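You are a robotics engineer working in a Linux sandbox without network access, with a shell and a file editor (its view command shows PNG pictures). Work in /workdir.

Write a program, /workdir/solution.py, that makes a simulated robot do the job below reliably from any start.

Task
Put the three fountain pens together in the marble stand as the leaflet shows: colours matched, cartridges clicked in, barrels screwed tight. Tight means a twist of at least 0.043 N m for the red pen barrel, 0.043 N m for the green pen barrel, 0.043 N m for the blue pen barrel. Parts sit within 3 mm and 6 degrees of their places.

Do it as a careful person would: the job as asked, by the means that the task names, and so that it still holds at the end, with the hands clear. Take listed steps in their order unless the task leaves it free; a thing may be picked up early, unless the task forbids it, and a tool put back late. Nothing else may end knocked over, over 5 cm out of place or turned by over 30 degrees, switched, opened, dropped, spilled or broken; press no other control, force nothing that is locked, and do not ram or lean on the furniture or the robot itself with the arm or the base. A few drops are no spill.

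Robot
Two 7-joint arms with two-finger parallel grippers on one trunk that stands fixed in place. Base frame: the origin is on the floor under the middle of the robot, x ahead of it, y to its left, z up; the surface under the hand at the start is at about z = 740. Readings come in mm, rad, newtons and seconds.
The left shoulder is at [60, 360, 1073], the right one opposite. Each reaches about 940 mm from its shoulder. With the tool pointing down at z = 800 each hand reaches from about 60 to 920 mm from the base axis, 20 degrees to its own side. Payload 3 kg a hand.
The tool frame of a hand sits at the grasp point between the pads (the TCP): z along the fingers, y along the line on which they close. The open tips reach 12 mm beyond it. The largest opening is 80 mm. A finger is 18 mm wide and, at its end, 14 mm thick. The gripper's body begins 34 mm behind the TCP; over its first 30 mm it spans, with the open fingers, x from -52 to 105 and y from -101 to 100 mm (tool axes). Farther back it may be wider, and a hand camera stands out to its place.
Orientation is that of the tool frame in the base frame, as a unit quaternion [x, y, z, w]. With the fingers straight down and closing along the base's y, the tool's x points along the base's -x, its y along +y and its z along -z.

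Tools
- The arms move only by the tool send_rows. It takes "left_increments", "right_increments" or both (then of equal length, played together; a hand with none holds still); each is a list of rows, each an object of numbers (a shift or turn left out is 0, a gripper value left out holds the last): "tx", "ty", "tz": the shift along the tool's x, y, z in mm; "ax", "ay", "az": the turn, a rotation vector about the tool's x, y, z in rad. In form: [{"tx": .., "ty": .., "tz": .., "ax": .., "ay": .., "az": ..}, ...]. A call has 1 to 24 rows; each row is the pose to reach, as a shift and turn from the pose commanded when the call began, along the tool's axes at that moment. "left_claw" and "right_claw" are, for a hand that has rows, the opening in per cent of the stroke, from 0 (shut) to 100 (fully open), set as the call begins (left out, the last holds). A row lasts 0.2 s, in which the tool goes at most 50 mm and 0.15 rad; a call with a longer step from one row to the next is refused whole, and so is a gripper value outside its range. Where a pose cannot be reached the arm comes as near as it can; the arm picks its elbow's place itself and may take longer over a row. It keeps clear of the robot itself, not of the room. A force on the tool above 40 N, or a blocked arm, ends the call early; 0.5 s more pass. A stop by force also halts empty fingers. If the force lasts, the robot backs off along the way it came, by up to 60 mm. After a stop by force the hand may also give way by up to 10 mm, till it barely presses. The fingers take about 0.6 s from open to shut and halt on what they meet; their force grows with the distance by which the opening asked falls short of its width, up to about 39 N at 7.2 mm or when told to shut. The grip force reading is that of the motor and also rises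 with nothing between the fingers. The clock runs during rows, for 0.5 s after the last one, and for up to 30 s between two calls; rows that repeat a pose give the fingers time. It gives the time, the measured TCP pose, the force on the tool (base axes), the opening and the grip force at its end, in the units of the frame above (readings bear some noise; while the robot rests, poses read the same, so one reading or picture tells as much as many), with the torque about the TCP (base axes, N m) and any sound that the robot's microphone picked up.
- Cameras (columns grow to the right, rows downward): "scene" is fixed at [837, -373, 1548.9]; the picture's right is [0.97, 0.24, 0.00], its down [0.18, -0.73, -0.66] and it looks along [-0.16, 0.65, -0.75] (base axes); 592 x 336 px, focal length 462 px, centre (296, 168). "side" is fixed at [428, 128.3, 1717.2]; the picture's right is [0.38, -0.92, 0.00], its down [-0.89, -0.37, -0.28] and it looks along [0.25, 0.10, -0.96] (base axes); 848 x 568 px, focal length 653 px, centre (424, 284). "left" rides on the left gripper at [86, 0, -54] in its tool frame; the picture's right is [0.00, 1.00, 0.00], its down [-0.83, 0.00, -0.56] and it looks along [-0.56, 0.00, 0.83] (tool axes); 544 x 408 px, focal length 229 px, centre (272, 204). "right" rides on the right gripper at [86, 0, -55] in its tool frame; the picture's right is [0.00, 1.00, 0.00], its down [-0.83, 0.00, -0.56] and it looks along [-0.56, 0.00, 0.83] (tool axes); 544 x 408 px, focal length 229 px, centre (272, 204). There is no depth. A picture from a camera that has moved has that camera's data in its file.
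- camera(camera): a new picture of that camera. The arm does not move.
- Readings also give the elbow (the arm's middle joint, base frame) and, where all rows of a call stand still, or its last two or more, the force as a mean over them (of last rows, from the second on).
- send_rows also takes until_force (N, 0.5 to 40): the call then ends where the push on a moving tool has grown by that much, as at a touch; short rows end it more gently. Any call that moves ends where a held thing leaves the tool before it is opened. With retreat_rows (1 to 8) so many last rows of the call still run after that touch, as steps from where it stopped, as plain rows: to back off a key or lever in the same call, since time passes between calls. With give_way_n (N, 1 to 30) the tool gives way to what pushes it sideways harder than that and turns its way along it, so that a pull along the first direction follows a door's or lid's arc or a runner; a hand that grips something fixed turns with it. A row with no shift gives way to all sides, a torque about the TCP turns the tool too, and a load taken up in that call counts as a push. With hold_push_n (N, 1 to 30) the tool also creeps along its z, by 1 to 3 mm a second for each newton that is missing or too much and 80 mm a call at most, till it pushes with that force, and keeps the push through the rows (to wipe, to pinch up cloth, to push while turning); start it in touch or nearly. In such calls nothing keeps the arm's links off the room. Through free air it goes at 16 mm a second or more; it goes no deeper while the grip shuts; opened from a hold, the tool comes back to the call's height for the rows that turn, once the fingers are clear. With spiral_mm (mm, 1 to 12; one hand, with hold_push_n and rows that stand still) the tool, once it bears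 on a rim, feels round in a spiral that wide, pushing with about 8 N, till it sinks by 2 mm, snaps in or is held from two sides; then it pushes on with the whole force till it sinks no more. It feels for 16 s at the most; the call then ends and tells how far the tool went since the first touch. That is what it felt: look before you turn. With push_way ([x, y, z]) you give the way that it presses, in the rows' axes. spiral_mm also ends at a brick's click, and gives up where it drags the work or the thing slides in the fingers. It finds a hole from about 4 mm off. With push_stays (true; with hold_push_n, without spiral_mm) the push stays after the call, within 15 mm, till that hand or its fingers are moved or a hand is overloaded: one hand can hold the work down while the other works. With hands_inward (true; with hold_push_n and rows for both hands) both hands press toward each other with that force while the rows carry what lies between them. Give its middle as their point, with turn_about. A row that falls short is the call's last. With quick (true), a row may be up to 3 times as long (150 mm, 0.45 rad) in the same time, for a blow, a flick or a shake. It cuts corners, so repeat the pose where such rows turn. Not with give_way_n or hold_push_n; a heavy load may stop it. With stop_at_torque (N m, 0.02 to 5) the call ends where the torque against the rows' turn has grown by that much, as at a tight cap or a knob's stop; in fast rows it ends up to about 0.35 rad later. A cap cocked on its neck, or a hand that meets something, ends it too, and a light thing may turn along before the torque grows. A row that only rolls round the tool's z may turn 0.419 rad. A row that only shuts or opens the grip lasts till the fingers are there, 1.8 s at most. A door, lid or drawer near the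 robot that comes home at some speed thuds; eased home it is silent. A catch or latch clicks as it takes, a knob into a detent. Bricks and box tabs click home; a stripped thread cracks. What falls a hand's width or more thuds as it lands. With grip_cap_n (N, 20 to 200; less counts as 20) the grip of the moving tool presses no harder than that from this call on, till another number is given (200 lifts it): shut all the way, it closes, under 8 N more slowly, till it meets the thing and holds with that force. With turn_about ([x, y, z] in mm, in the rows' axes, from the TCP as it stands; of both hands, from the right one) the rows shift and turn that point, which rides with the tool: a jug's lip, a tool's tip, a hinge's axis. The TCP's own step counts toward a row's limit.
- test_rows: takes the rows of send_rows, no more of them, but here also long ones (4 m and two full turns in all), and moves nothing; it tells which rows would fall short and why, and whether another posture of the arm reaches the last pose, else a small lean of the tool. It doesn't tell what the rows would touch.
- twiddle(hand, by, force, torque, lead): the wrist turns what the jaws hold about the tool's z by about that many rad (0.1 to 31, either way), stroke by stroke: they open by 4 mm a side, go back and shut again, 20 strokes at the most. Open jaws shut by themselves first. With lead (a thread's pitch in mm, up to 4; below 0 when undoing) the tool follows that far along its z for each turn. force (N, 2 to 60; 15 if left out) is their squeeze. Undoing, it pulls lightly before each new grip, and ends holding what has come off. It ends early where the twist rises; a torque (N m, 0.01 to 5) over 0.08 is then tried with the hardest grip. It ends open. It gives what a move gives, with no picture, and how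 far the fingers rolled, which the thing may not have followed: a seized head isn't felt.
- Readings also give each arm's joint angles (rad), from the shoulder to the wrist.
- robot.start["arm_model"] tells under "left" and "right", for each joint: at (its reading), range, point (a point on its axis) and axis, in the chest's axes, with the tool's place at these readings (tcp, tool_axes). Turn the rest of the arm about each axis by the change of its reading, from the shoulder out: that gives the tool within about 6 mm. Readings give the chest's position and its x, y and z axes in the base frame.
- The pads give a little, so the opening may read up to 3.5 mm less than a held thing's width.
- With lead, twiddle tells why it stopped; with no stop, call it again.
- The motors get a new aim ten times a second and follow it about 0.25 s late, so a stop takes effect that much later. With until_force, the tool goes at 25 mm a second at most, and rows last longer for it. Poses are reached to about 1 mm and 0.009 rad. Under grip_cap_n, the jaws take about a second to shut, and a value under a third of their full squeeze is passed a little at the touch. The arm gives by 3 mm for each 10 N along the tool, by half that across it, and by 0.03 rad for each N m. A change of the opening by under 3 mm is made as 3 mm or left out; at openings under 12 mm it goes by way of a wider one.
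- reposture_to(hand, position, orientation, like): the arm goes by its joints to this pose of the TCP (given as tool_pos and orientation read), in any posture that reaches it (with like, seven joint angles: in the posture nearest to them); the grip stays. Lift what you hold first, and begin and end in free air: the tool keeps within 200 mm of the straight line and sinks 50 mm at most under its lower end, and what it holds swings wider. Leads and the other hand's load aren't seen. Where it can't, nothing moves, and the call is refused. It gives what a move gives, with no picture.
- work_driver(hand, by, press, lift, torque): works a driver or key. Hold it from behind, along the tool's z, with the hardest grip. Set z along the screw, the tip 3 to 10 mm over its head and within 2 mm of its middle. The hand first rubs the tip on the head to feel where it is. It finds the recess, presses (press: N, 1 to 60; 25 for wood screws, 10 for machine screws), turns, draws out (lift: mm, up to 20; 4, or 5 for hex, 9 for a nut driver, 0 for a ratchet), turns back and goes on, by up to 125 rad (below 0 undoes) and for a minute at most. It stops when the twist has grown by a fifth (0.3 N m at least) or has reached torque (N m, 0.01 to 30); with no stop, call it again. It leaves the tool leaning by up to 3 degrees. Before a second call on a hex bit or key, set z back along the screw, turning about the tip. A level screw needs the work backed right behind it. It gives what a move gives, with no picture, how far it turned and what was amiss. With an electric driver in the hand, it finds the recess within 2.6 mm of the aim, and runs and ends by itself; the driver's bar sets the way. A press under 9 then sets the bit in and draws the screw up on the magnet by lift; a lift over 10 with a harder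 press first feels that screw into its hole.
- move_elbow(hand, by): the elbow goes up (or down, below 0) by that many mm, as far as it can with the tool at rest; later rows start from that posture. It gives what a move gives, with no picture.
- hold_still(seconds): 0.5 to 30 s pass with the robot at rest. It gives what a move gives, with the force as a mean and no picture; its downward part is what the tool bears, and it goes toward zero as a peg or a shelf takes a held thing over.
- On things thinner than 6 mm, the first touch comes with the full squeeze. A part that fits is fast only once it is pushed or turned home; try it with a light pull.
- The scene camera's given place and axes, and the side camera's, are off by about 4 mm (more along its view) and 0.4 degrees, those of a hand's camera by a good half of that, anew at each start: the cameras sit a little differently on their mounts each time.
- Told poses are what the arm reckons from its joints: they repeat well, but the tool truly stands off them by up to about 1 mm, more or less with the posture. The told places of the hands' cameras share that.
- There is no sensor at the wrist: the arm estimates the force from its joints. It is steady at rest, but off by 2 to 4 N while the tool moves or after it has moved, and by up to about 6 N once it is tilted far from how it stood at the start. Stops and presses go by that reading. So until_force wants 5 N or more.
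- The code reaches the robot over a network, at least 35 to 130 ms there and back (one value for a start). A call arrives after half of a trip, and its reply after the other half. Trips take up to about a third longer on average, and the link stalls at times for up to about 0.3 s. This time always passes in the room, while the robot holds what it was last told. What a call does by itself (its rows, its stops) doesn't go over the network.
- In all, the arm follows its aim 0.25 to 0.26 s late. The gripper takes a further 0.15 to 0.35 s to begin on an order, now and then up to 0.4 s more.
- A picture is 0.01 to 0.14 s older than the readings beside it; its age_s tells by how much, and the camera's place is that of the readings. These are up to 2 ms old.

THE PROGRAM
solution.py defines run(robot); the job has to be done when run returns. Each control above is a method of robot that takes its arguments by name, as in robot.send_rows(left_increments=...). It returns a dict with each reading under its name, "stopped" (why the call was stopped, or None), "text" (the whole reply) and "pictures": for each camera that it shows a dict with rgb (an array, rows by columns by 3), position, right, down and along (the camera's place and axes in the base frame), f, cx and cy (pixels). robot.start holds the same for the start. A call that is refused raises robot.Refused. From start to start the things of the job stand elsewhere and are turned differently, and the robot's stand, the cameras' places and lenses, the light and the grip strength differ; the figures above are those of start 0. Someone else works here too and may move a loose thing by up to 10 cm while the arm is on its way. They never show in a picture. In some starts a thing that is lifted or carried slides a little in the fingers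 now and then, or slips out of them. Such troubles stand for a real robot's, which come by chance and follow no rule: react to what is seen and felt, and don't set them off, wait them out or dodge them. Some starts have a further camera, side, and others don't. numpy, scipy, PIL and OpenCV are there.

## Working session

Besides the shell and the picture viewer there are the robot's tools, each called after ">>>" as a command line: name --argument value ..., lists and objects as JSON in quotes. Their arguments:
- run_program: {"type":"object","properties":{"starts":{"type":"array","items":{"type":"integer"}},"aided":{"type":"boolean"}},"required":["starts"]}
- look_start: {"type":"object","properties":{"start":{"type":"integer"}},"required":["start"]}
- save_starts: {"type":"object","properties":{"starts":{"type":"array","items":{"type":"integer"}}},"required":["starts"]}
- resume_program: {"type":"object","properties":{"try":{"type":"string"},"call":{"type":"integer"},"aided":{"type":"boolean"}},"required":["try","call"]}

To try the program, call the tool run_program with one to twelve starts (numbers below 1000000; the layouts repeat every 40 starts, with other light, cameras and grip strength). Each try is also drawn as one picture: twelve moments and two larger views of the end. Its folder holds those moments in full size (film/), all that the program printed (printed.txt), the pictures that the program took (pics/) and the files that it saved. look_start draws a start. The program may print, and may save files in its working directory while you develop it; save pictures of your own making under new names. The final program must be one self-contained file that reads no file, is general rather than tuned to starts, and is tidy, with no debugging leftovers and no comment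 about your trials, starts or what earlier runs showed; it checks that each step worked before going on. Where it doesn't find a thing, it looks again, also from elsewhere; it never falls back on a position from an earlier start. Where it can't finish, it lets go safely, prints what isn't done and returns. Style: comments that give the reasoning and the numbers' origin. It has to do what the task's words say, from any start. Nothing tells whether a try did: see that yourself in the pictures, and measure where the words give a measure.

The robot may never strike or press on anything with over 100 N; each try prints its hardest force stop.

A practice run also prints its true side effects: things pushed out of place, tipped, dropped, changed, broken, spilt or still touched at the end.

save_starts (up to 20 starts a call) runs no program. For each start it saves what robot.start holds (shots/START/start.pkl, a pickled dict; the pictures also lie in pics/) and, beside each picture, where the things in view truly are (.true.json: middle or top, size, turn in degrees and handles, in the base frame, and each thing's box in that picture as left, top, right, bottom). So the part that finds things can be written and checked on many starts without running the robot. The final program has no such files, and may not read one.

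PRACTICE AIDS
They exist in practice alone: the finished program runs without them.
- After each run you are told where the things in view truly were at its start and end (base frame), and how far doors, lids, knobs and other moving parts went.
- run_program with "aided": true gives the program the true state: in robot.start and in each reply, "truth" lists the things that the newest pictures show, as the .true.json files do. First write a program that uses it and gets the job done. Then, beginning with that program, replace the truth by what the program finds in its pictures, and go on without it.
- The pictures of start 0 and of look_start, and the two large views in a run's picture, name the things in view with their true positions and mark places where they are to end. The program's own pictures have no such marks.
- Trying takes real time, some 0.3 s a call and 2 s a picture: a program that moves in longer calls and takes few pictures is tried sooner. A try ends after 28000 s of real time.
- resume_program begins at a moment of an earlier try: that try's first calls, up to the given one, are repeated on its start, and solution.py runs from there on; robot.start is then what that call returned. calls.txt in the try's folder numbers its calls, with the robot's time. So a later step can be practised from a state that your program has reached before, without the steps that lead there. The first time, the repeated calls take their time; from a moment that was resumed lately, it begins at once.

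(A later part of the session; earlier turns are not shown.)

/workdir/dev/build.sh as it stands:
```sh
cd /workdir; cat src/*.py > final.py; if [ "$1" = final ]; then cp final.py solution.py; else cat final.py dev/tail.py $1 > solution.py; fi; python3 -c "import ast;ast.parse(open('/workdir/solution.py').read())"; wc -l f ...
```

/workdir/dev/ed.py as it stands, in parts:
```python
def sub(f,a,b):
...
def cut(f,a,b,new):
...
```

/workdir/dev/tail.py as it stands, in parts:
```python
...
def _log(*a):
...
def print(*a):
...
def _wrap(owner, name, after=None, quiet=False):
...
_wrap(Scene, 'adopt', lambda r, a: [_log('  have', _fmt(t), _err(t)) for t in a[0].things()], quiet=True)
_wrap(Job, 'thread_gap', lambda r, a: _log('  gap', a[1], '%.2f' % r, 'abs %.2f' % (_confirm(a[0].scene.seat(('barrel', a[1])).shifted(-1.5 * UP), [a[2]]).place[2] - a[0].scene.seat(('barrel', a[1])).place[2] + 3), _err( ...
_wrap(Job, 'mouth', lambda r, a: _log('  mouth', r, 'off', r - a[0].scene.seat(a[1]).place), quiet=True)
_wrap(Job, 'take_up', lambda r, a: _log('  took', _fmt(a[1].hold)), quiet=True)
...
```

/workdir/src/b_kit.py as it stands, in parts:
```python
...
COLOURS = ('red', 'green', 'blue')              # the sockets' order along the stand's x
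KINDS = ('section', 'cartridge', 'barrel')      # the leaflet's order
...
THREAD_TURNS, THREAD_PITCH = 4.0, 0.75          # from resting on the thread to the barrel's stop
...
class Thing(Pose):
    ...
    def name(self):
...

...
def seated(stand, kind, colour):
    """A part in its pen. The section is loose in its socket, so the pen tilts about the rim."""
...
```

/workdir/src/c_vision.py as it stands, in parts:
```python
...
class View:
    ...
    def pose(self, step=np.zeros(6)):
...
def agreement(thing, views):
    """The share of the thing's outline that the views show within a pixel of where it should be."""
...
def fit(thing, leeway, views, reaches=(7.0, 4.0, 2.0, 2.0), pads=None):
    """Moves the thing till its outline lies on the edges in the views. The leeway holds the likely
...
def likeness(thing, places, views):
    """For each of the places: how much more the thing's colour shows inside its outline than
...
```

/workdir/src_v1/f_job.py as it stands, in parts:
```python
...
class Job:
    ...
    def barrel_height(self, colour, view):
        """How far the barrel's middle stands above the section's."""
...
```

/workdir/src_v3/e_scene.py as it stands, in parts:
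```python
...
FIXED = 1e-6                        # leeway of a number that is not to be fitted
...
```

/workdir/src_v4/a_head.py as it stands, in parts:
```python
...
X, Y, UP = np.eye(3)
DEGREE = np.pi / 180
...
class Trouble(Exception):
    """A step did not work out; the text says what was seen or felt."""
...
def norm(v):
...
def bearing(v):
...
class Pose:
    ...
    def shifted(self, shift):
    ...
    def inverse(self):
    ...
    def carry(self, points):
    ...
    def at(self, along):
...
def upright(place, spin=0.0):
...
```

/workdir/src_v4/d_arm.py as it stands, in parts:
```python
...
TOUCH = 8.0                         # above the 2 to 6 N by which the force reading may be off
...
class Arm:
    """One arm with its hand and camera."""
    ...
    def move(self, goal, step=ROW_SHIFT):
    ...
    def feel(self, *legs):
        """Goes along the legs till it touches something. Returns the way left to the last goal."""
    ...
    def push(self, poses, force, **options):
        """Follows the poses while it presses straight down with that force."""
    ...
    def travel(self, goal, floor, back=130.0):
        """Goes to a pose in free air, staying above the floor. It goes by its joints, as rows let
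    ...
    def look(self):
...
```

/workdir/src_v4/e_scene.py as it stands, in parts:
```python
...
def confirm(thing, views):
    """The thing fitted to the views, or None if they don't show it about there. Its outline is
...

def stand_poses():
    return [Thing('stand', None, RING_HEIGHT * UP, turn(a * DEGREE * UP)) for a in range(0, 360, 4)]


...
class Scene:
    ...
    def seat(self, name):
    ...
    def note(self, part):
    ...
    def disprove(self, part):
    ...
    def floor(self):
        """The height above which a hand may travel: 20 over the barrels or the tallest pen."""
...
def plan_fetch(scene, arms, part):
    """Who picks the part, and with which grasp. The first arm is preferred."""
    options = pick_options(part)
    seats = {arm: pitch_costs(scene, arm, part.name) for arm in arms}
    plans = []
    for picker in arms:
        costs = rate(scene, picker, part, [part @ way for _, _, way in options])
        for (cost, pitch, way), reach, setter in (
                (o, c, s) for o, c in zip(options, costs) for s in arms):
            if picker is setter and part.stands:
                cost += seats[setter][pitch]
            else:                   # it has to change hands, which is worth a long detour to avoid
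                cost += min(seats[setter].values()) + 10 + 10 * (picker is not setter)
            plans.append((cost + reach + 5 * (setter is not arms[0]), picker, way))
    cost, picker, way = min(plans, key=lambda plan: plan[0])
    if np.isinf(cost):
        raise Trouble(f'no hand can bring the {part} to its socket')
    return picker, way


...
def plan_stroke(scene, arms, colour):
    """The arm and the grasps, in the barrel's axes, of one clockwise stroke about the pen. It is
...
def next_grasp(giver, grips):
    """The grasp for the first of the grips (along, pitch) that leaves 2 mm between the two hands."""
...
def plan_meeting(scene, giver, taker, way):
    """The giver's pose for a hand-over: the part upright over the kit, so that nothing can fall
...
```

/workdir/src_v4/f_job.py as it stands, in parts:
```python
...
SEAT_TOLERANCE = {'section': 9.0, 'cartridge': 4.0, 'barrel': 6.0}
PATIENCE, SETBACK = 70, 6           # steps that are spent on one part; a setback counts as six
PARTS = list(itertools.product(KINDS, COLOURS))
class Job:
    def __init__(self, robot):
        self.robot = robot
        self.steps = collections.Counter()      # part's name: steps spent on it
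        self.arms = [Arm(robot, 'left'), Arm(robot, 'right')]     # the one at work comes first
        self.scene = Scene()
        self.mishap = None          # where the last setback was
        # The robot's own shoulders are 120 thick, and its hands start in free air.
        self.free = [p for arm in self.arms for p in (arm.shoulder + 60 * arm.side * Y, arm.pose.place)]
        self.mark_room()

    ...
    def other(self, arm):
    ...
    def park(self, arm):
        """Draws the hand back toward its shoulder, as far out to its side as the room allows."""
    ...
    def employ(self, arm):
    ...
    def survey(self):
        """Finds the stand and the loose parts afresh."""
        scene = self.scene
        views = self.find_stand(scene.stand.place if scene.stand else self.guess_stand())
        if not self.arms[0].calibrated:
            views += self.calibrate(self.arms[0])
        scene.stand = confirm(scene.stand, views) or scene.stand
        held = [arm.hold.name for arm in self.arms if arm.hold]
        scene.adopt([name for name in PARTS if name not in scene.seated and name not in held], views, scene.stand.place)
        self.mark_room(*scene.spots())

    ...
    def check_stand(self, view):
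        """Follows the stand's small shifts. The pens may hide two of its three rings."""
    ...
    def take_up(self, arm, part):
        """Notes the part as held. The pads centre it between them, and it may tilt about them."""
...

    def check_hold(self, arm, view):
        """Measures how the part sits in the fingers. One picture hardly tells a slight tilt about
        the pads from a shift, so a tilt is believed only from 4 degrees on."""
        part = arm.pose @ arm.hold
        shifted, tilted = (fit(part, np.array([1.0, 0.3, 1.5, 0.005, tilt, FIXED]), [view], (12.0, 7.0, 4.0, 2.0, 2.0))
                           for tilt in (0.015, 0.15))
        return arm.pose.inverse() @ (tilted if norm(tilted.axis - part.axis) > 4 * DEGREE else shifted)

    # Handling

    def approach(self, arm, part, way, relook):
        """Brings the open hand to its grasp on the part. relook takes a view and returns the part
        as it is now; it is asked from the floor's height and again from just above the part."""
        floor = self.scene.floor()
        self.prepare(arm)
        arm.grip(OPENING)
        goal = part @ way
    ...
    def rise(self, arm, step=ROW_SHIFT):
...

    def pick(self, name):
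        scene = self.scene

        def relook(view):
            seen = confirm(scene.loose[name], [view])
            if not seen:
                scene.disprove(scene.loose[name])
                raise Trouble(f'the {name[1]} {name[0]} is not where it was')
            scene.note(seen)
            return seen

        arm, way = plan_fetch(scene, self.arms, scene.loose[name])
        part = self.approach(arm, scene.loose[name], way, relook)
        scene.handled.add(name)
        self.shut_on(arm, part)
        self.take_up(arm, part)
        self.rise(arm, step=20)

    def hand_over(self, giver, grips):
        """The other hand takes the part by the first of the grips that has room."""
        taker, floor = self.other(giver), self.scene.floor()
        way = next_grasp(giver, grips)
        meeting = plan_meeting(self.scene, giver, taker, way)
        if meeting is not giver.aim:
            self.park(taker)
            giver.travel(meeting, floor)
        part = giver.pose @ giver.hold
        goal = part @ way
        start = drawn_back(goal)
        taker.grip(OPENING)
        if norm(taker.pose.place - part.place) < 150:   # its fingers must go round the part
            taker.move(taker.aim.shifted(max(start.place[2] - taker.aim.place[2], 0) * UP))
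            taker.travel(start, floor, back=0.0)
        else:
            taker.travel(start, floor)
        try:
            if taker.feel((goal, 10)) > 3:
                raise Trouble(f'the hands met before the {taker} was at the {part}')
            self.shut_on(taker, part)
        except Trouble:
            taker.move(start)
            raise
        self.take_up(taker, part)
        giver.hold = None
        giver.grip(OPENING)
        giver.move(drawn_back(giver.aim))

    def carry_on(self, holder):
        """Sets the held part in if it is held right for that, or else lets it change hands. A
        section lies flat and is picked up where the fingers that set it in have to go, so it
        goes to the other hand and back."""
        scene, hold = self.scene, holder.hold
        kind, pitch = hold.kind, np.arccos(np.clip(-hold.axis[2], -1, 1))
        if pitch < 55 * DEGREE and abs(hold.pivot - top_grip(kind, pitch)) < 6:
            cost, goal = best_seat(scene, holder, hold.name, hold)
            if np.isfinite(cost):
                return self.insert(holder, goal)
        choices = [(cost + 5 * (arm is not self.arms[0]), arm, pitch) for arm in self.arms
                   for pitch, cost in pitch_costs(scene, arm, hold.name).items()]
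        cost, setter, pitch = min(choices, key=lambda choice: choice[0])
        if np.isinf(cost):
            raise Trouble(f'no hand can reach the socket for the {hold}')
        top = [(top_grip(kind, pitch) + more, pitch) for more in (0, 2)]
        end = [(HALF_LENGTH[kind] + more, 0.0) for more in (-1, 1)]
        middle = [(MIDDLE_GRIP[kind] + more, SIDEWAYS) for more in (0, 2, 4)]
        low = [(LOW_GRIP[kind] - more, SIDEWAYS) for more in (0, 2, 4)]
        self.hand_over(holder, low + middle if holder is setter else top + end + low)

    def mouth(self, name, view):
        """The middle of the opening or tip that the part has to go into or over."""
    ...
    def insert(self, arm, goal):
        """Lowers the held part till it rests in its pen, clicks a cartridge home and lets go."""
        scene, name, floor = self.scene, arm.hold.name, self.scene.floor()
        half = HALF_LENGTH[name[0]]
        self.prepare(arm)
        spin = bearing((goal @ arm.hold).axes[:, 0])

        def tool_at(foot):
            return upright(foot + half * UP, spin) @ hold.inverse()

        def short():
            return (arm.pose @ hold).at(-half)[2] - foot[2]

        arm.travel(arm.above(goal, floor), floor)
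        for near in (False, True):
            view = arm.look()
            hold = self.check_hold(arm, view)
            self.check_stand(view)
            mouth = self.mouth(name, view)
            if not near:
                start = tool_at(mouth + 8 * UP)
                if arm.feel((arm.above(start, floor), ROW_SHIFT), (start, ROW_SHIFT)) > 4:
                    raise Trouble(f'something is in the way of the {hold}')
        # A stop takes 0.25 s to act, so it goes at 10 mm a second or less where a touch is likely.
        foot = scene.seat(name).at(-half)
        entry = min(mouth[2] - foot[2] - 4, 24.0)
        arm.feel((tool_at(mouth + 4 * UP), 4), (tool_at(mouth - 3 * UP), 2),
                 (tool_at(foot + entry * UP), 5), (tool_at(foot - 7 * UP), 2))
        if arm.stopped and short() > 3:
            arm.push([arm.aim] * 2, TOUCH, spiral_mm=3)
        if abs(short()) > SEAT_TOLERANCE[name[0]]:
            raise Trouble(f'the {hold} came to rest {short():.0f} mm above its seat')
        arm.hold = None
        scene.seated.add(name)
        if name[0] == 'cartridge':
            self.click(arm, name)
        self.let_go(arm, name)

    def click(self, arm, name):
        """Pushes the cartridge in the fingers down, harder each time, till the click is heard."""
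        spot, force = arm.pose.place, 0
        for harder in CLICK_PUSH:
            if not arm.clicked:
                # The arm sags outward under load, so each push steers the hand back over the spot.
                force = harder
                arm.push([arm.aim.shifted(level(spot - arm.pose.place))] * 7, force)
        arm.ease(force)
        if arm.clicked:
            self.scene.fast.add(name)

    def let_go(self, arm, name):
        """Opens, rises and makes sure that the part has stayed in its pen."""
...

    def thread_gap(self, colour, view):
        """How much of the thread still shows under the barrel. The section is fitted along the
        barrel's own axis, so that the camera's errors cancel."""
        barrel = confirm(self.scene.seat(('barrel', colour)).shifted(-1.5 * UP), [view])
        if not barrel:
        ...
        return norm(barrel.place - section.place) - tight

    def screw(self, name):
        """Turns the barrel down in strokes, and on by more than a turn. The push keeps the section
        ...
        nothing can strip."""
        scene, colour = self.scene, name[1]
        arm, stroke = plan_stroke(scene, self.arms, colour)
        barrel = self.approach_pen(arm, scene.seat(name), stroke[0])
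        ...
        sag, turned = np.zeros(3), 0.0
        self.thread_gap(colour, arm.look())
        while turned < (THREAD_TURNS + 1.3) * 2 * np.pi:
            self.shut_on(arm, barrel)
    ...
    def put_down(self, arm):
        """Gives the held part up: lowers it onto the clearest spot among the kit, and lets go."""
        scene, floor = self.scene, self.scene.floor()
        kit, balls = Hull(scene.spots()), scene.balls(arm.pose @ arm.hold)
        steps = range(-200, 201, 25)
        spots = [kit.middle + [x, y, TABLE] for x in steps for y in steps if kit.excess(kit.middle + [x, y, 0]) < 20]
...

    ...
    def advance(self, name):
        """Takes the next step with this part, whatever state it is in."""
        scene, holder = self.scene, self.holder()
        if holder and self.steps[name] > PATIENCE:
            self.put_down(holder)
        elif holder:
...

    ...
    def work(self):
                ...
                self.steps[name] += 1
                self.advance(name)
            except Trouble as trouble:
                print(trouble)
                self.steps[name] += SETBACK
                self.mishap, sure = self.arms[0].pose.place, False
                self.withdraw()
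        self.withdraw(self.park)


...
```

```bash
cd /workdir/dev; python3 - <<'E'
from ed import *
sub('src/e_scene.py','''def stand_poses():''','''def find_held(part, view):
    """A part in the fingers, fitted to their camera's view, and whether it has slid or swung in
    them. One picture hardly tells a slight tilt about the pads from a shift, so a tilt is
    believed only from 4 degrees on, and a slide from 3.5."""
    reaches = (12.0, 7.0, 4.0, 2.0, 2.0)
    in_place = fit(part, np.array([1.0, 0.3, 1.5, 0.005, 0.015, FIXED]), [view], reaches)
    slides, guesses = np.arange(-15, 16, 3), []
    for tilt in np.arange(-60, 61, 5) * DEGREE:
        swung = part.moved(np.array([0, 0, 0, 0, tilt, 0]))
        scores = likeness(swung, swung.at(slides[:, None]), [view]) - np.abs(slides) / 250 - abs(tilt) / 5
        guesses.append((scores.max(), swung.shifted(slides[scores.argmax()] * swung.axis)))
    guesses = [part] + [guess for _, guess in sorted(guesses, key=lambda item: -item[0])[:4]]
    moved = max((fit(guess, np.array([1.0, 0.3, 6.0, 0.005, 0.15, FIXED]), [view], reaches) for guess in guesses),
                key=lambda seen: agreement(seen, [view]))
    far = norm(moved.axis - part.axis) > 4 * DEGREE or norm(moved.at(part.pivot) - part.at(part.pivot)) > 3.5
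    if far and agreement(moved, [view]) > agreement(in_place, [view]):
        return moved, True
    return in_place, False


def stand_poses():''')
sub('src/e_scene.py','''            else:                   # it has to change hands, which is worth a long detour to avoid
                cost += min(seats[setter].values()) + 10 + 10 * (picker is not setter)
''','''            else:
                # Each change of hands is worth a long detour to avoid. A hand that leans toward
                # the nib leaves only the upper end to the other one, which takes two more.
                changes = 3 if picker is not setter else 2 if abs(pitch) < 105 * DEGREE else 4
                cost += min(seats[setter].values()) + 10 * (changes - 1)
''')
cut('src/f_job.py','    def check_hold(','    # Handling','''    def check_hold(self, arm, view):
        """Returns the held part in tool axes, as the view shows it."""
        seen, has_slid = find_held(arm.pose @ arm.hold, view)
        if agreement(seen, [view]) < 0.3:
            self.put_down(arm)
            raise Trouble(f'the {seen} did not show in the {arm}')
        if has_slid:
            self.take_up(arm, seen)
        return arm.pose.inverse() @ seen

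''')
cut('src/f_job.py','''    def pick(self, name):''','''        arm, way = plan_fetch''','''    def pick(self, name):
        scene, views = self.scene, []

        def relook(view):
            known = scene.loose[name]
            seen = confirm(known, [view])
            if not seen:
                scene.disprove(known)
                raise Trouble(f'the {known} is not where it was')
            views.append(view)
            if norm(seen.place - known.place) < 6:      # it hasn't moved, so both views count
                seen = confirm(seen, views) or seen
            scene.note(seen)
            return seen

''')
sub('src/f_job.py','''        way = next_grasp(giver, grips)
        meeting = plan_meeting(self.scene, giver, taker, way)
        if meeting is not giver.aim:
            self.park(taker)
            giver.travel(meeting, floor)
        part = giver.pose @ giver.hold
        goal = part @ way
''','''        meeting = plan_meeting(self.scene, giver, taker, next_grasp(giver, grips))
        if meeting is not giver.aim:
            self.park(taker)
            giver.travel(meeting, floor)
        self.check_hold(giver, giver.look())
        part = giver.pose @ giver.hold
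        goal = part @ next_grasp(giver, grips)
''')
sub('src/f_job.py','low + middle if holder is setter else top + end + low)','low + middle + end if holder is setter else top + end + middle + low)')
cut('src/f_job.py','''        # A stop takes 0.25 s to act''','''        arm.hold = None
        scene.seated.add(name)''','''        foot = scene.seat(name).at(-half)
        entry = min(mouth[2] - foot[2] - 4, 24.0)
        for nudge in upright(np.zeros(3), bearing(arm.aim.axes[:, 0])).carry(NUDGES):
            # A stop takes 0.25 s to act, so it goes at 10 mm a second or less where a touch is likely.
            legs = ((mouth + 4 * UP, 4), (mouth - 3 * UP, 2), (foot + entry * UP, 5), (foot - 7 * UP, 2))
            arm.feel(*[(tool_at(place + nudge), step) for place, step in legs])
            if not arm.stopped:
                raise Trouble(f'the {hold} found nothing to rest on')
            # Only a barrel is worth feeling round with. Under a cartridge, the pen just tilts along.
            if name[0] == 'barrel' and short() > 3:
                arm.push([arm.aim] * 2, TOUCH, spiral_mm=3)
            if short() < SEAT_TOLERANCE[name[0]]:
                break
            arm.move(arm.aim.shifted((mouth[2] + 4 - foot[2] - short()) * UP), step=10)
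        else:
            raise Trouble(f'the {hold} does not go in')
''')
sub('src/f_job.py','''PATIENCE, SETBACK''','''# Where to try next after a snag, toward the hand's camera and across. A cartridge's neck finds its
# hole from 1.5 off, and it is along the line of sight that the camera errs.
NUDGES = np.array([(0, 0, 0), (2, 0, 0), (-2, 0, 0), (4, 0, 0), (-4, 0, 0), (0, 2, 0), (0, -2, 0)])
PATIENCE, SETBACK''')
cut('src/f_job.py','    def thread_gap(','    def screw(','''    def barrel_height(self, name, view):
        """Good to 0.25 between views from one place, as a pen that is let go stands upright."""
        halfway = self.scene.seat(name).shifted(-THREAD_TURNS * THREAD_PITCH / 2 * UP)
        return fit(halfway, np.array([0.3, 0.3, 6.0, 0.005, 0.005, FIXED]), [view]).place[2]

''')
sub('src/f_job.py','''        scene, colour = self.scene, name[1]
        arm, stroke = plan_stroke(scene, self.arms, colour)''','''        scene = self.scene
        arm, stroke = plan_stroke(scene, self.arms, name[1])''')
sub('src/f_job.py','''        self.thread_gap(colour, arm.look())
''','''        before = self.unscrewed.setdefault(name, self.barrel_height(name, arm.look()))
''')
cut('src/f_job.py','''        view = arm.look()
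        self.rise(arm)
        self.check_stand(view)
        gap =''','''        scene.fast.add(name)

    def put_down''','''        sunk = before - self.barrel_height(name, arm.look())
        self.let_go(arm, name)
        if sunk < (THREAD_TURNS - 1) * THREAD_PITCH:
            raise Trouble(f'the {barrel} has gone down its thread by only {sunk:.1f} mm')
''')
sub('src/f_job.py','''        self.mishap = None          # where the last setback was
''','''        self.mishap = None          # where the last setback was
        self.setbacks = 0           # how many steps in a row have failed
        self.unscrewed = {}         # barrel's name: its height before it was first turned
''')
sub('src/f_job.py','''        if holder and self.steps[name] > PATIENCE:
            self.put_down(holder)''','''        if holder and (self.steps[name] > PATIENCE or self.setbacks >= 3):
            self.put_down(holder)   # for good, or to take it up afresh''')
sub('src/f_job.py','''                self.advance(name)
''','''                self.advance(name)
                self.setbacks = 0
''')
sub('src/f_job.py','''                self.steps[name] += SETBACK
''','''                self.steps[name] += SETBACK
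                self.setbacks += 1
''')
sub('src/f_job.py','"""Gives the held part up: lowers it onto','"""Lowers the held part onto')
cut('dev/tail.py',"_wrap(Job, 'thread_gap'","_wrap(Job, 'mouth'","_wrap(Job, 'barrel_height', lambda r, a: _log('  height', a[1], '%.2f' % r, 'sunk %.2f' % (a[0].unscrewed.get(a[1], r) - r)), quiet=True)\n")
E
cat sim.py
```

```text
"""Kinematic dry run of the real program on a layout, with the true places; reports the nearest approach to wall and things."""
import sys,time
from common import load
exec(open('/workdir/final.py').read())
from vt import true_things
np.set_printoptions(suppress=True,precision=0,linewidth=250)
WALL={10:598,23:648,27:548,28:548}
def run_layout(s,verbose=False):
    st,T=load(s)
    class R: start=st; Refused=ValueError
    try: TT=[Thing(t.kind,t.colour,t.place,t.axes,t.sunk) for t in true_things(T)]
    except KeyError: return print(s,'incomplete truth')
    TT[0].place[2]=RING_HEIGHT
    rot=s in (7,9,23,35); n=unit(np.array([1,1,0.])) if rot else Y
    wall=WALL[s] if s in WALL else n@level(np.array(T['shop door lever']['centre']))-24
    lever=np.array([[x,wall-54,1021] for x in range(358,430,20)])@(turn(-np.pi/4*UP) if rot else np.eye(3)).T
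    WA=WALL;j=Job(R); sc=j.scene; worst={}; phase=['start']; out=[]; calls=[0]
    def check(arm,joints):
        place,axes,points,_=arm.forward(joints)
        for p,a,pt in zip(place,axes,points):
            P=Pose(p,a); H=P.carry(corners(hand_boxes(26.))).reshape(-1,3)
            links=np.linspace(pt[3],pt[5],6)
            v={'wall':min(wall-(H@n).max(),wall-(links@n).max()-70),
               'lever':min(clearance(P,26.,np.c_[lever,np.full(4,8)]),np.linalg.norm(links[:,None]-lever,axis=2).min()-78),
               'table':min(H[32:,2].min(),links[:,2].min()-70)-TABLE}
            if sc.stand and phase[0].startswith('~'):
                B=np.vstack([t.balls() for t in sc.things()]); v['kit']=min(clearance(P,26.,B),(np.linalg.norm(links[:,None]-B[:,:3],axis=2)-B[:,3]).min()-70)
            o=j.other(arm)
            if o.hold and phase[0].startswith('~'): v['load']=clearance(P,26.,(o.pose@o.hold).balls())
            for k,x in v.items():
                if x<worst.get(k,(1e9,))[0]: worst[k]=(x,arm.hand[0]+' '+phase[0])
    def setp(arm,pose,joints): arm.pose=arm.aim=pose; arm.joints=joints; arm.stopped=None; calls[0]+=1
    def follow(arm,poses,**o):
        js=arm.joints[None]; c=[0]
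        for i in range(0,len(poses),9):
            a,b=arm.postures(poses[i:i+9],np.tile(js[-1],(len(poses[i:i+9]),1))); js=np.vstack([js,a]); c=np.r_[c,b]
        pass; check(arm,js[::2]); check(arm,js[-1:])
        if np.isinf(c).any(): out.append('!short(%s)'%phase[0]) if '!short(%s)'%phase[0] not in out else 0
        setp(arm,poses[-1],js[-1])
        if arm.hand+'_claw' in o: arm.opening=max(o[arm.hand+'_claw']*.8,6)
        arm.clicked|='hold_push_n' in o
        return True
    def reposture(arm,goal,joints):
        old=phase[0]
        if not old.startswith('screw'): phase[0]='~'+old
        check(arm,np.linspace(arm.joints,joints,7)); phase[0]=old; setp(arm,goal,joints)
    Arm.follow=follow; Arm.reposture=reposture; Arm.look=lambda a:None
    G=globals(); G['confirm']=lambda t,v:t; G['fit']=lambda t,*a,**k:t; G['agreement']=lambda *a:1
    G['find']=lambda poses,*a:[TT[0]]
    def adopt(self,names,views,middle):
        for t in TT[1:]:
            if t.name in names: self.note(t)
    Scene.adopt=adopt
    def gs(): j.mark_room(TT[0].place); return TT[0].place
    j.guess_stand=gs
    def pd(*a):
        r=PD(*a); out.append('DRAG%s'%r[2]); drag.append(r[2]); return r
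    drag=[]; G['plan_drag']=pd; sv=j.survey
    def survey():
        while drag: TT[0].place=TT[0].place+drag.pop()
        sv()
    j.survey=survey
    def desc(p,a): return '%s%d/%d'%(a.hand[0],np.degrees(np.arccos(min(1,-p.axis[2])))+.5,np.degrees((bearing(-p.axes[:,0])-bearing(a.outward(p.place))+np.pi)%(2*np.pi)-np.pi))
    def wrap(name,fn=None):
        f=getattr(j,name)
        def g(*a):
            phase[0]=name+':'+cur[0]
            if fn: fn(*a)
            return f(*a)
        setattr(j,name,g)
    cur=['']
    def m(name):
        if cur[0]!=name[0][0]+name[1][0]: cur[0]=name[0][0]+name[1][0]; out.append('|'+cur[0])
    wrap('advance',m); wrap('pick'); wrap('pull_stand'); wrap('hand_over'); wrap('screw'); wrap('survey')
    f0=j.insert
    def ins(arm,goal):
        phase[0]='insert:'+cur[0]; feel=Arm.feel
        def fl(a,*legs):
            if len(legs)==4: legs=legs[:3]+((legs[3][0].shifted(7*UP),2),)
            return feel(a,*legs)
        Arm.feel=fl
        try: f0(arm,goal)
        finally: Arm.feel=feel
        out.append('>'+desc(arm.pose,arm))
    j.insert=ins
    def pf(*a):
        r=PF(*a); out.append(desc(a[2]@r[1],r[0])); return r
    G['plan_fetch']=pf
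    def pm(*a):
        r=PM(*a); q=(r@a[1].hold).place
        if r is not a[1].aim: out.append('M%d,%d,%d'%tuple(q))
        return r
    def ps(*a):
        arm,stroke=PS(*a); out.append('S'+desc(sc.seat(('barrel',a[2]))@stroke[0],arm)+'x%d'%((len(stroke)-1)*7.5)); return arm,stroke
    G['plan_meeting']=pm; G['plan_stroke']=ps; G['PATIENCE']=18; G['print']=lambda *a:out.append('!'+' '.join(map(str,a)))
    t0=time.time()
    try: j.work()
    except Trouble as e: pass
    del G['print']
    print(s,' '.join('%s %.0f(%s)'%(k,*v) for k,v in worst.items()),'%.0fs'%(time.time()-t0),' '.join(o for o in out if verbose or o[0]=='!'),flush=True)
PM,PS,PF,PD=plan_meeting,plan_stroke,plan_fetch,plan_drag
v='-v' in sys.argv
for s in sys.argv[1:]:
    if s!='-v': run_layout(int(s),v)
```

```bash
cd /workdir/dev; python3 - <<'E'
from ed import *
sub('src/f_job.py','''        spin = bearing((goal @ arm.hold).axes[:, 0])
''','''        planned, spin = arm.hold, bearing((goal @ arm.hold).axes[:, 0])
''')
sub('src/f_job.py','''            hold = self.check_hold(arm, view)
''','''            hold = self.check_hold(arm, view)
            if arm.hold is not planned:     # it has slid, so the next step plans anew
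                return
''')
sub('src/f_job.py','''        scene, floor = self.scene, self.scene.floor()
        kit, balls''','''        scene, floor = self.scene, self.scene.floor()
        self.employ(arm)
        kit, balls''')
sub('dev/sim.py',"    G['find']=lambda","    G['find_held']=lambda p,v:(p,False); hs=itertools.count(0,-3); j.barrel_height=lambda *a:next(hs)\n    G['find']=lambda")
sub('dev/sim.py',"            return feel(a,*legs)\n","            r=feel(a,*legs); a.stopped='x' if len(legs)==4 else None; return r\n")
open('fault.py','w').write('''
# drop held parts on purpose, to practise the recovery
_cf = Arm.call; _F = dict(rng=None, done=set(), count={}, busy=False)
def _cfault(self, control, goal, **k):
    if _F['rng'] is None:
        _F['rng'] = np.random.default_rng(int(abs(self.robot.start['left_tool_pos'][0] * 1000 + self.robot.start['pictures']['left']['f'] * 1e4)))
        _F['plan'] = {(kind, COLOURS[_F['rng'].integers(3)]): int(_F['rng'].integers(1, 12 if kind == 'section' else 4)) for kind in KINDS}
        _log('FAULT plan', _F['plan'])
    if self.hold and not _S['job'].other(self).hold and self.hand + '_claw' not in k:
        n = self.hold.name; c = _F['count'][n] = _F['count'].get(n, -1) + 1
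        if _F['plan'].get(n) == c:
            _log('FAULT drop', n, (self.pose @ self.hold).place); _bi.print('drop', n, (self.pose @ self.hold).place)
            row = {self.hand + '_increments': [dict(tx=0.0)]}
            self.robot.send_rows(**row, **{self.hand + '_claw': 30}); self.robot.send_rows(**row, **{self.hand + '_claw': 0}); _S['calls'] += 2
    _cf(self, control, goal, **k)
Arm.call = _cfault
''')
E
cd ..; sh dev/build.sh; cd dev; (python3 sim.py -v 16 7 & python3 sim.py -v 9 22; wait) | cut -c1-600
```

```text
1568 final.py
9 wall 144(r pick:sg) lever 88(l ~insert:sg) table 37(r pick:sg) kit 23(r ~pick:bb) load 27(r ~hand_over:sb) 58s |sr DRAG[-39.  -9.   0.] DRAG[-39.  -9.   0.] DRAG[-39.  -9.   0.] r5/-70 M520,-200,1009 M680,-160,1009 >r24/-25 |sg r15/-72 M520,-200,1009 >r0/-11 |sb r0/-71 M520,-200,1009 >r0/-12 |cr r24/123 >r24/139 |cg r12/-53 >r12/-11 |cb r12/-59 >r12/-12 |br r24/56 >r24/154 Sr24/34x105 |bg r0/5 >r0/-86 Sr0/70x150 |bb r0/-96 >r0/-12 Sr0/-177x150
16 wall 72(l pick:sg) lever 67(l ~survey:) table 46(l pick:sg) kit 21(l ~pick:cr) load 31(l ~hand_over:sb) 64s |sr l5/37 M560,80,1009 >l0/12 |sg l13/28 M560,80,1009 >l0/17 |sb l0/33 M560,80,1009 >l0/-22 |cr l12/20 >l12/12 |cg l12/39 >l12/17 |cb l12/-14 >l12/22 |br l0/-37 >l0/27 Sl0/87x150 |bg l0/59 >l0/17 Sl0/77x150 |bb l0/33 >l0/-37 Sl0/82x150
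7 wall 123(l ~pick:sg) lever 109(l ~hand_over:sg) table 19(l pick:sg) kit 23(r ~pick:cg) load 23(l ~hand_over:sg) 57s |sb r16/-73 M560,-160,1009 >r36/-13 |sg l48/155 M680,-200,1110 M680,-200,1009 >r12/4 |sr r5/-70 M640,-80,1009 M680,-200,1009 >r0/-82 |cb r36/57 >r36/166 |cg r12/-75 >r12/4 |cr r12/-76 >r12/-82 |bb r24/3 >r24/-178 Sr36/23x75 |bg r12/-12 >r12/4 Sr12/71x150 |br r0/-10 >r0/-82 Sr0/52x150
22 wall 40(l ~survey:) lever 87(l ~survey:) table 36(l pick:sg) kit 21(l ~pick:bg) load 31(l ~hand_over:sg) 63s |sr l5/8 M600,120,1009 >l0/21 |sg l16/-1 M600,120,1009 >l0/16 |sb l0/4 M600,120,1009 >l0/11 |cr l12/-6 >l12/21 |cg l12/28 >l12/16 |cb l12/-55 >l12/11 |br l0/43 >l0/21 Sl0/66x150 |bg l0/34 >l0/16 Sl0/76x150 |bb l0/24 >l0/11 Sl0/101x150
```

>>> run_program --starts '[1056,1000,1001,1002,1003,1004,1005,1006,1008,1010,1011,1012]'

```text
start 1056: the program ran to its end; ended at 1127 s after 693 calls; force stops 0; side effects: none; picture: runs/034_start1056/film.png
truly, at the start (base frame, mm): marble pen stand middle [765.0, 137.0, 771.0], turned -116.0 degrees; red nib section middle [699.0, 295.0, 761.0], turned -58.0 degrees; green nib section middle [646.0, 380.0, 761.0], turned -58.0 degrees; blue nib section middle [672.0, 337.0, 761.0], turned -58.0 degrees; red ink cartridge middle [576.0, -3.0, 775.0], turned 169.0 degrees; red pen barrel middle [615.0, -61.0, 805.0], turned 169.0 degrees; green ink cartridge middle [566.0, -52.0, 775.0], turned 169.0 degrees; green pen barrel middle [634.0, 37.0, 805.0], turned 169.0 degrees; blue ink cartridge middle [585.0, 46.0, 775.0], turned 169.0 degrees; blue pen barrel middle [625.0, -12.0, 805.0], turned 169.0 degrees; peg block middle [600.0, -8.0, 759.0], turned -101.0 degrees; shop door lever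 middle [389.0, 572.0, 1021.0], turned to -0.0 degrees (shut 0.0, open 40.0); pen rest middle [680.0, 342.0, 749.0], turned -58.0 degrees; dispenser cheek middle [705.0, -165.0, 766.0], turned -83.0 degrees; dispenser cheek middle [670.0, -225.0, 766.0], turned -97.0 degrees; spindle knob middle [670.0, -320.0, 756.0], turned 180.0 degrees
truly, at the end (base frame, mm): marble pen stand middle [766.0, 138.0, 771.0], turned -116.0 degrees; red nib section middle [795.0, 199.0, 797.0], turned 127.0 degrees; green nib section middle [766.0, 138.0, 797.0], turned 95.0 degrees; blue nib section middle [594.0, 226.0, 748.0], turned 117.0 degrees; red ink cartridge middle [795.0, 199.0, 846.0], turned 31.0 degrees; red pen barrel middle [795.0, 199.0, 860.0], turned 123.0 degrees; green ink cartridge middle [566.0, -52.0, 775.0], turned 169.0 degrees; green pen barrel middle [634.0, 37.0, 805.0], turned 169.0 degrees; blue ink cartridge middle [550.0, 204.0, 747.0], turned 117.0 degrees; blue pen barrel middle [535.0, 196.0, 747.0], turned 117.0 degrees; shop door lever middle [389.0, 572.0, 1021.0], turned to -0.0 degrees (shut 0.0, open 40.0); pen rest middle [681.0, 341.0, 749.0], turned -58.0 degrees; dispenser cheek middle [670.0, -225.0, 766.0], turned -97.0 degrees; spindle knob middle [670.0, -320.0, 756.0], turned 180.0 degrees; tape spindle middle [670.0, -420.0, 809.0], turned 180.0 degrees; dispenser cheek middle [705.0, -165.0, 766.0], turned -83.0 degrees
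truly, parts that move: shop door lever turns from 0 (shut) to 40 (open) degrees: -0 at the start, -0 to -0 on the way, -0 at the end
206 the green section is not in its pen
379 no hand can bring the green cartridge to its socket
395 no hand can bring the green cartridge to its socket
413 no hand can bring the green cartridge to its socket
431 no hand can bring the green cartridge to its socket
449 no hand can bring the green cartridge to its socket
467 no hand can bring the green cartridge to its socket
484 no hand can bring the green cartridge to its socket
502 no hand can bring the green cartridge to its socket
519 no hand can bring the green cartridge to its socket
536 no hand can bring the green cartridge to its socket
864 the blue barrel found nothing to rest on
903 the blue barrel found nothing to rest on
1127 not done: green cartridge, green barrel, blue barrel
end t=1127 calls=693 pics=167 real=1805 cpu=155

start 1000: the program ran to its end; ended at 1141 s after 624 calls; force stops 0; side effects: none; picture: runs/034_start1000/film.png
truly, at the start (base frame, mm): marble pen stand middle [797.0, 98.0, 771.0], turned 96.0 degrees; red nib section middle [732.0, 310.0, 761.0], turned -104.0 degrees; green nib section middle [756.0, 407.0, 761.0], turned -104.0 degrees; blue nib section middle [744.0, 359.0, 761.0], turned -104.0 degrees; red ink cartridge middle [666.0, 92.0, 775.0], turned -178.0 degrees; red pen barrel middle [718.0, 44.0, 805.0], turned -178.0 degrees; green ink cartridge middle [668.0, 42.0, 775.0], turned -178.0 degrees; green pen barrel middle [714.0, 144.0, 805.0], turned -178.0 degrees; blue ink cartridge middle [665.0, 142.0, 775.0], turned -178.0 degrees; blue pen barrel middle [716.0, 94.0, 805.0], turned -178.0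 degrees; shop door lever middle [389.0, 572.0, 1021.0], turned to -0.0 degrees (shut 0.0, open 40.0); dispenser cheek middle [670.0, -225.0, 766.0], turned -97.0 degrees; dispenser cheek middle [705.0, -165.0, 766.0], turned -83.0 degrees; spindle knob middle [670.0, -320.0, 756.0], turned 180.0 degrees; tape rail middle [800.0, -200.0, 752.0], turned -95.0 degrees; tape spindle middle [670.0, -420.0, 809.0], turned 180.0 degrees
truly, at the end (base frame, mm): marble pen stand middle [797.0, 98.0, 771.0], turned 96.0 degrees; red nib section middle [711.0, 387.0, 748.0], turned -29.0 degrees; green nib section middle [797.0, 98.0, 797.0], turned 153.0 degrees; blue nib section middle [791.0, 175.0, 807.0], turned 175.0 degrees; red ink cartridge middle [666.0, 92.0, 775.0], turned -178.0 degrees; red pen barrel middle [718.0, 44.0, 805.0], turned -178.0 degrees; green ink cartridge middle [797.0, 98.0, 846.0], turned 63.0 degrees; green pen barrel middle [797.0, 98.0, 860.0], turned 150.0 degrees; blue ink cartridge middle [665.0, 142.0, 775.0], turned -178.0 degrees; blue pen barrel middle [716.0, 94.0, 805.0], turned -178.0 degrees; shop door lever middle [389.0, 572.0, 1021.0], turned to -0.0 degrees (shut 0.0, open 40.0); tape spindle middle [670.0, -420.0, 809.0], turned 180.0 degrees; spindle knob middle [670.0, -320.0, 756.0], turned 180.0 degrees; dispenser cheek middle [670.0, -225.0, 766.0], turned -97.0 degrees; dispenser cheek middle [705.0, -165.0, 766.0], turned -83.0 degrees
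truly, parts that move: shop door lever turns from 0 (shut) to 40 (open) degrees: -0 at the start, -0 to -0 on the way, -0 at the end
87 the red section did not show in the right hand
228 the red section did not show in the right hand
247 no hand can bring the red section to its socket
268 no hand can bring the red section to its socket
287 no hand can bring the red section to its socket
306 no hand can bring the red section to its socket
326 no hand can bring the red section to its socket
347 no hand can bring the red section to its socket
368 no hand can bring the red section to its socket
610 the blue section does not go in
657 the blue section is not in its pen
727 no hand can bring the blue section to its socket
744 no hand can bring the blue section to its socket
764 no hand can bring the blue section to its socket
784 no hand can bring the blue section to its socket
805 no hand can bring the blue section to its socket
826 no hand can bring the blue section to its socket
846 no hand can bring the blue section to its socket
1141 not done: red section, blue section, red cartridge, blue cartridge, red barrel, blue barrel
end t=1141 calls=624 pics=122 real=1557 cpu=220

start 1001: the program ran to its end; ended at 1308 s after 740 calls; force stops 0; side effects: fp section red on the floor; picture: runs/034_start1001/film.png
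truly, at the start (base frame, mm): marble pen stand middle [737.0, 251.0, 771.0], turned 85.0 degrees; red nib section middle [627.0, 165.0, 761.0], turned -93.0 degrees; green nib section middle [632.0, 265.0, 761.0], turned -93.0 degrees; blue nib section middle [630.0, 215.0, 761.0], turned -93.0 degrees; red ink cartridge middle [685.0, 4.0, 775.0], turned -160.0 degrees; red pen barrel middle [749.0, -26.0, 805.0], turned -160.0 degrees; green ink cartridge middle [703.0, -43.0, 775.0], turned -160.0 degrees; green pen barrel middle [715.0, 68.0, 805.0], turned -160.0 degrees; blue ink cartridge middle [668.0, 51.0, 775.0], turned -160.0 degrees; blue pen barrel middle [732.0, 21.0, 805.0], turned -160.0 degrees; dispenser cheek middle [670.0, -225.0, 766.0], turned -97.0 degrees; dispenser cheek middle [705.0, -165.0, 766.0], turned -83.0 degrees; pen rest middle [638.0, 215.0, 749.0], turned -93.0 degrees; shop door lever middle [389.0, 572.0, 1021.0], turned to -0.0 degrees (shut 0.0, open 40.0); spindle knob middle [670.0, -320.0, 756.0], turned 180.0 degrees; tape spindle middle [670.0, -420.0, 809.0], turned 180.0 degrees
truly, at the end (base frame, mm): marble pen stand middle [737.0, 251.0, 771.0], turned 85.0 degrees; red nib section middle [373.0, 93.0, 8.0], turned 152.0 degrees; green nib section middle [729.0, 249.0, 807.0], turned -86.0 degrees; blue nib section middle [812.0, 183.0, 748.0], turned -36.0 degrees; red ink cartridge middle [685.0, 4.0, 775.0], turned -160.0 degrees; red pen barrel middle [749.0, -26.0, 805.0], turned -160.0 degrees; green ink cartridge middle [703.0, -43.0, 775.0], turned -160.0 degrees; green pen barrel middle [715.0, 68.0, 805.0], turned -160.0 degrees; blue ink cartridge middle [668.0, 51.0, 775.0], turned -160.0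 degrees; blue pen barrel middle [732.0, 21.0, 805.0], turned -160.0 degrees; shop door lever middle [389.0, 572.0, 1021.0], turned to -0.0 degrees (shut 0.0, open 40.0); tape spindle middle [670.0, -420.0, 809.0], turned 180.0 degrees; spindle knob middle [670.0, -320.0, 756.0], turned 180.0 degrees; dispenser cheek middle [670.0, -225.0, 766.0], turned -97.0 degrees; pen rest middle [639.0, 213.0, 749.0], turned -93.0 degrees; dispenser cheek middle [705.0, -165.0, 766.0], turned -83.0 degrees
truly, parts that move: shop door lever turns from 0 (shut) to 40 (open) degrees: -0 at the start, -0 to -0 on the way, -0 at the end
129 the red section did not show in the right hand
206 the red section is nowhere to be seen
270 the red section is not where it was
418 the blue section is not in its pen
449 the red section is not where it was
501 something is in the way of the left hand above the blue section
533 the red section is not where it was
577 no hand can bring the blue section to its socket
614 the red section is not where it was
675 something is in the way of the left hand above the blue section
706 the red section is not where it was
767 something is in the way of the left hand at the blue section
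798 the red section is not where it was
840 no hand can bring the blue section to its socket
875 the red section is not where it was
1014 the blue section has slipped out of the left hand
1030 no hand can bring the blue section to its socket
1051 no hand can bring the blue section to its socket
1072 no hand can bring the blue section to its socket
1093 no hand can bring the green cartridge to its socket
1114 no hand can bring the green cartridge to its socket
1134 no hand can bring the green cartridge to its socket
1155 no hand can bring the green cartridge to its socket
1175 no hand can bring the green cartridge to its socket
1196 no hand can bring the green cartridge to its socket
1216 no hand can bring the green cartridge to its socket
1236 no hand can bring the green cartridge to its socket
1257 no hand can bring the green cartridge to its socket
1277 no hand can bring the green cartridge to its socket
1308 not done: red section, blue section, red cartridge, green cartridge, blue cartridge, red barrel, green barrel, blue barrel
end t=1308 calls=740 pics=185 real=1628 cpu=319

start 1002: the program ran to its end; ended at 1022 s after 582 calls; force stops 0; side effects: none; picture: runs/034_start1002/film.png
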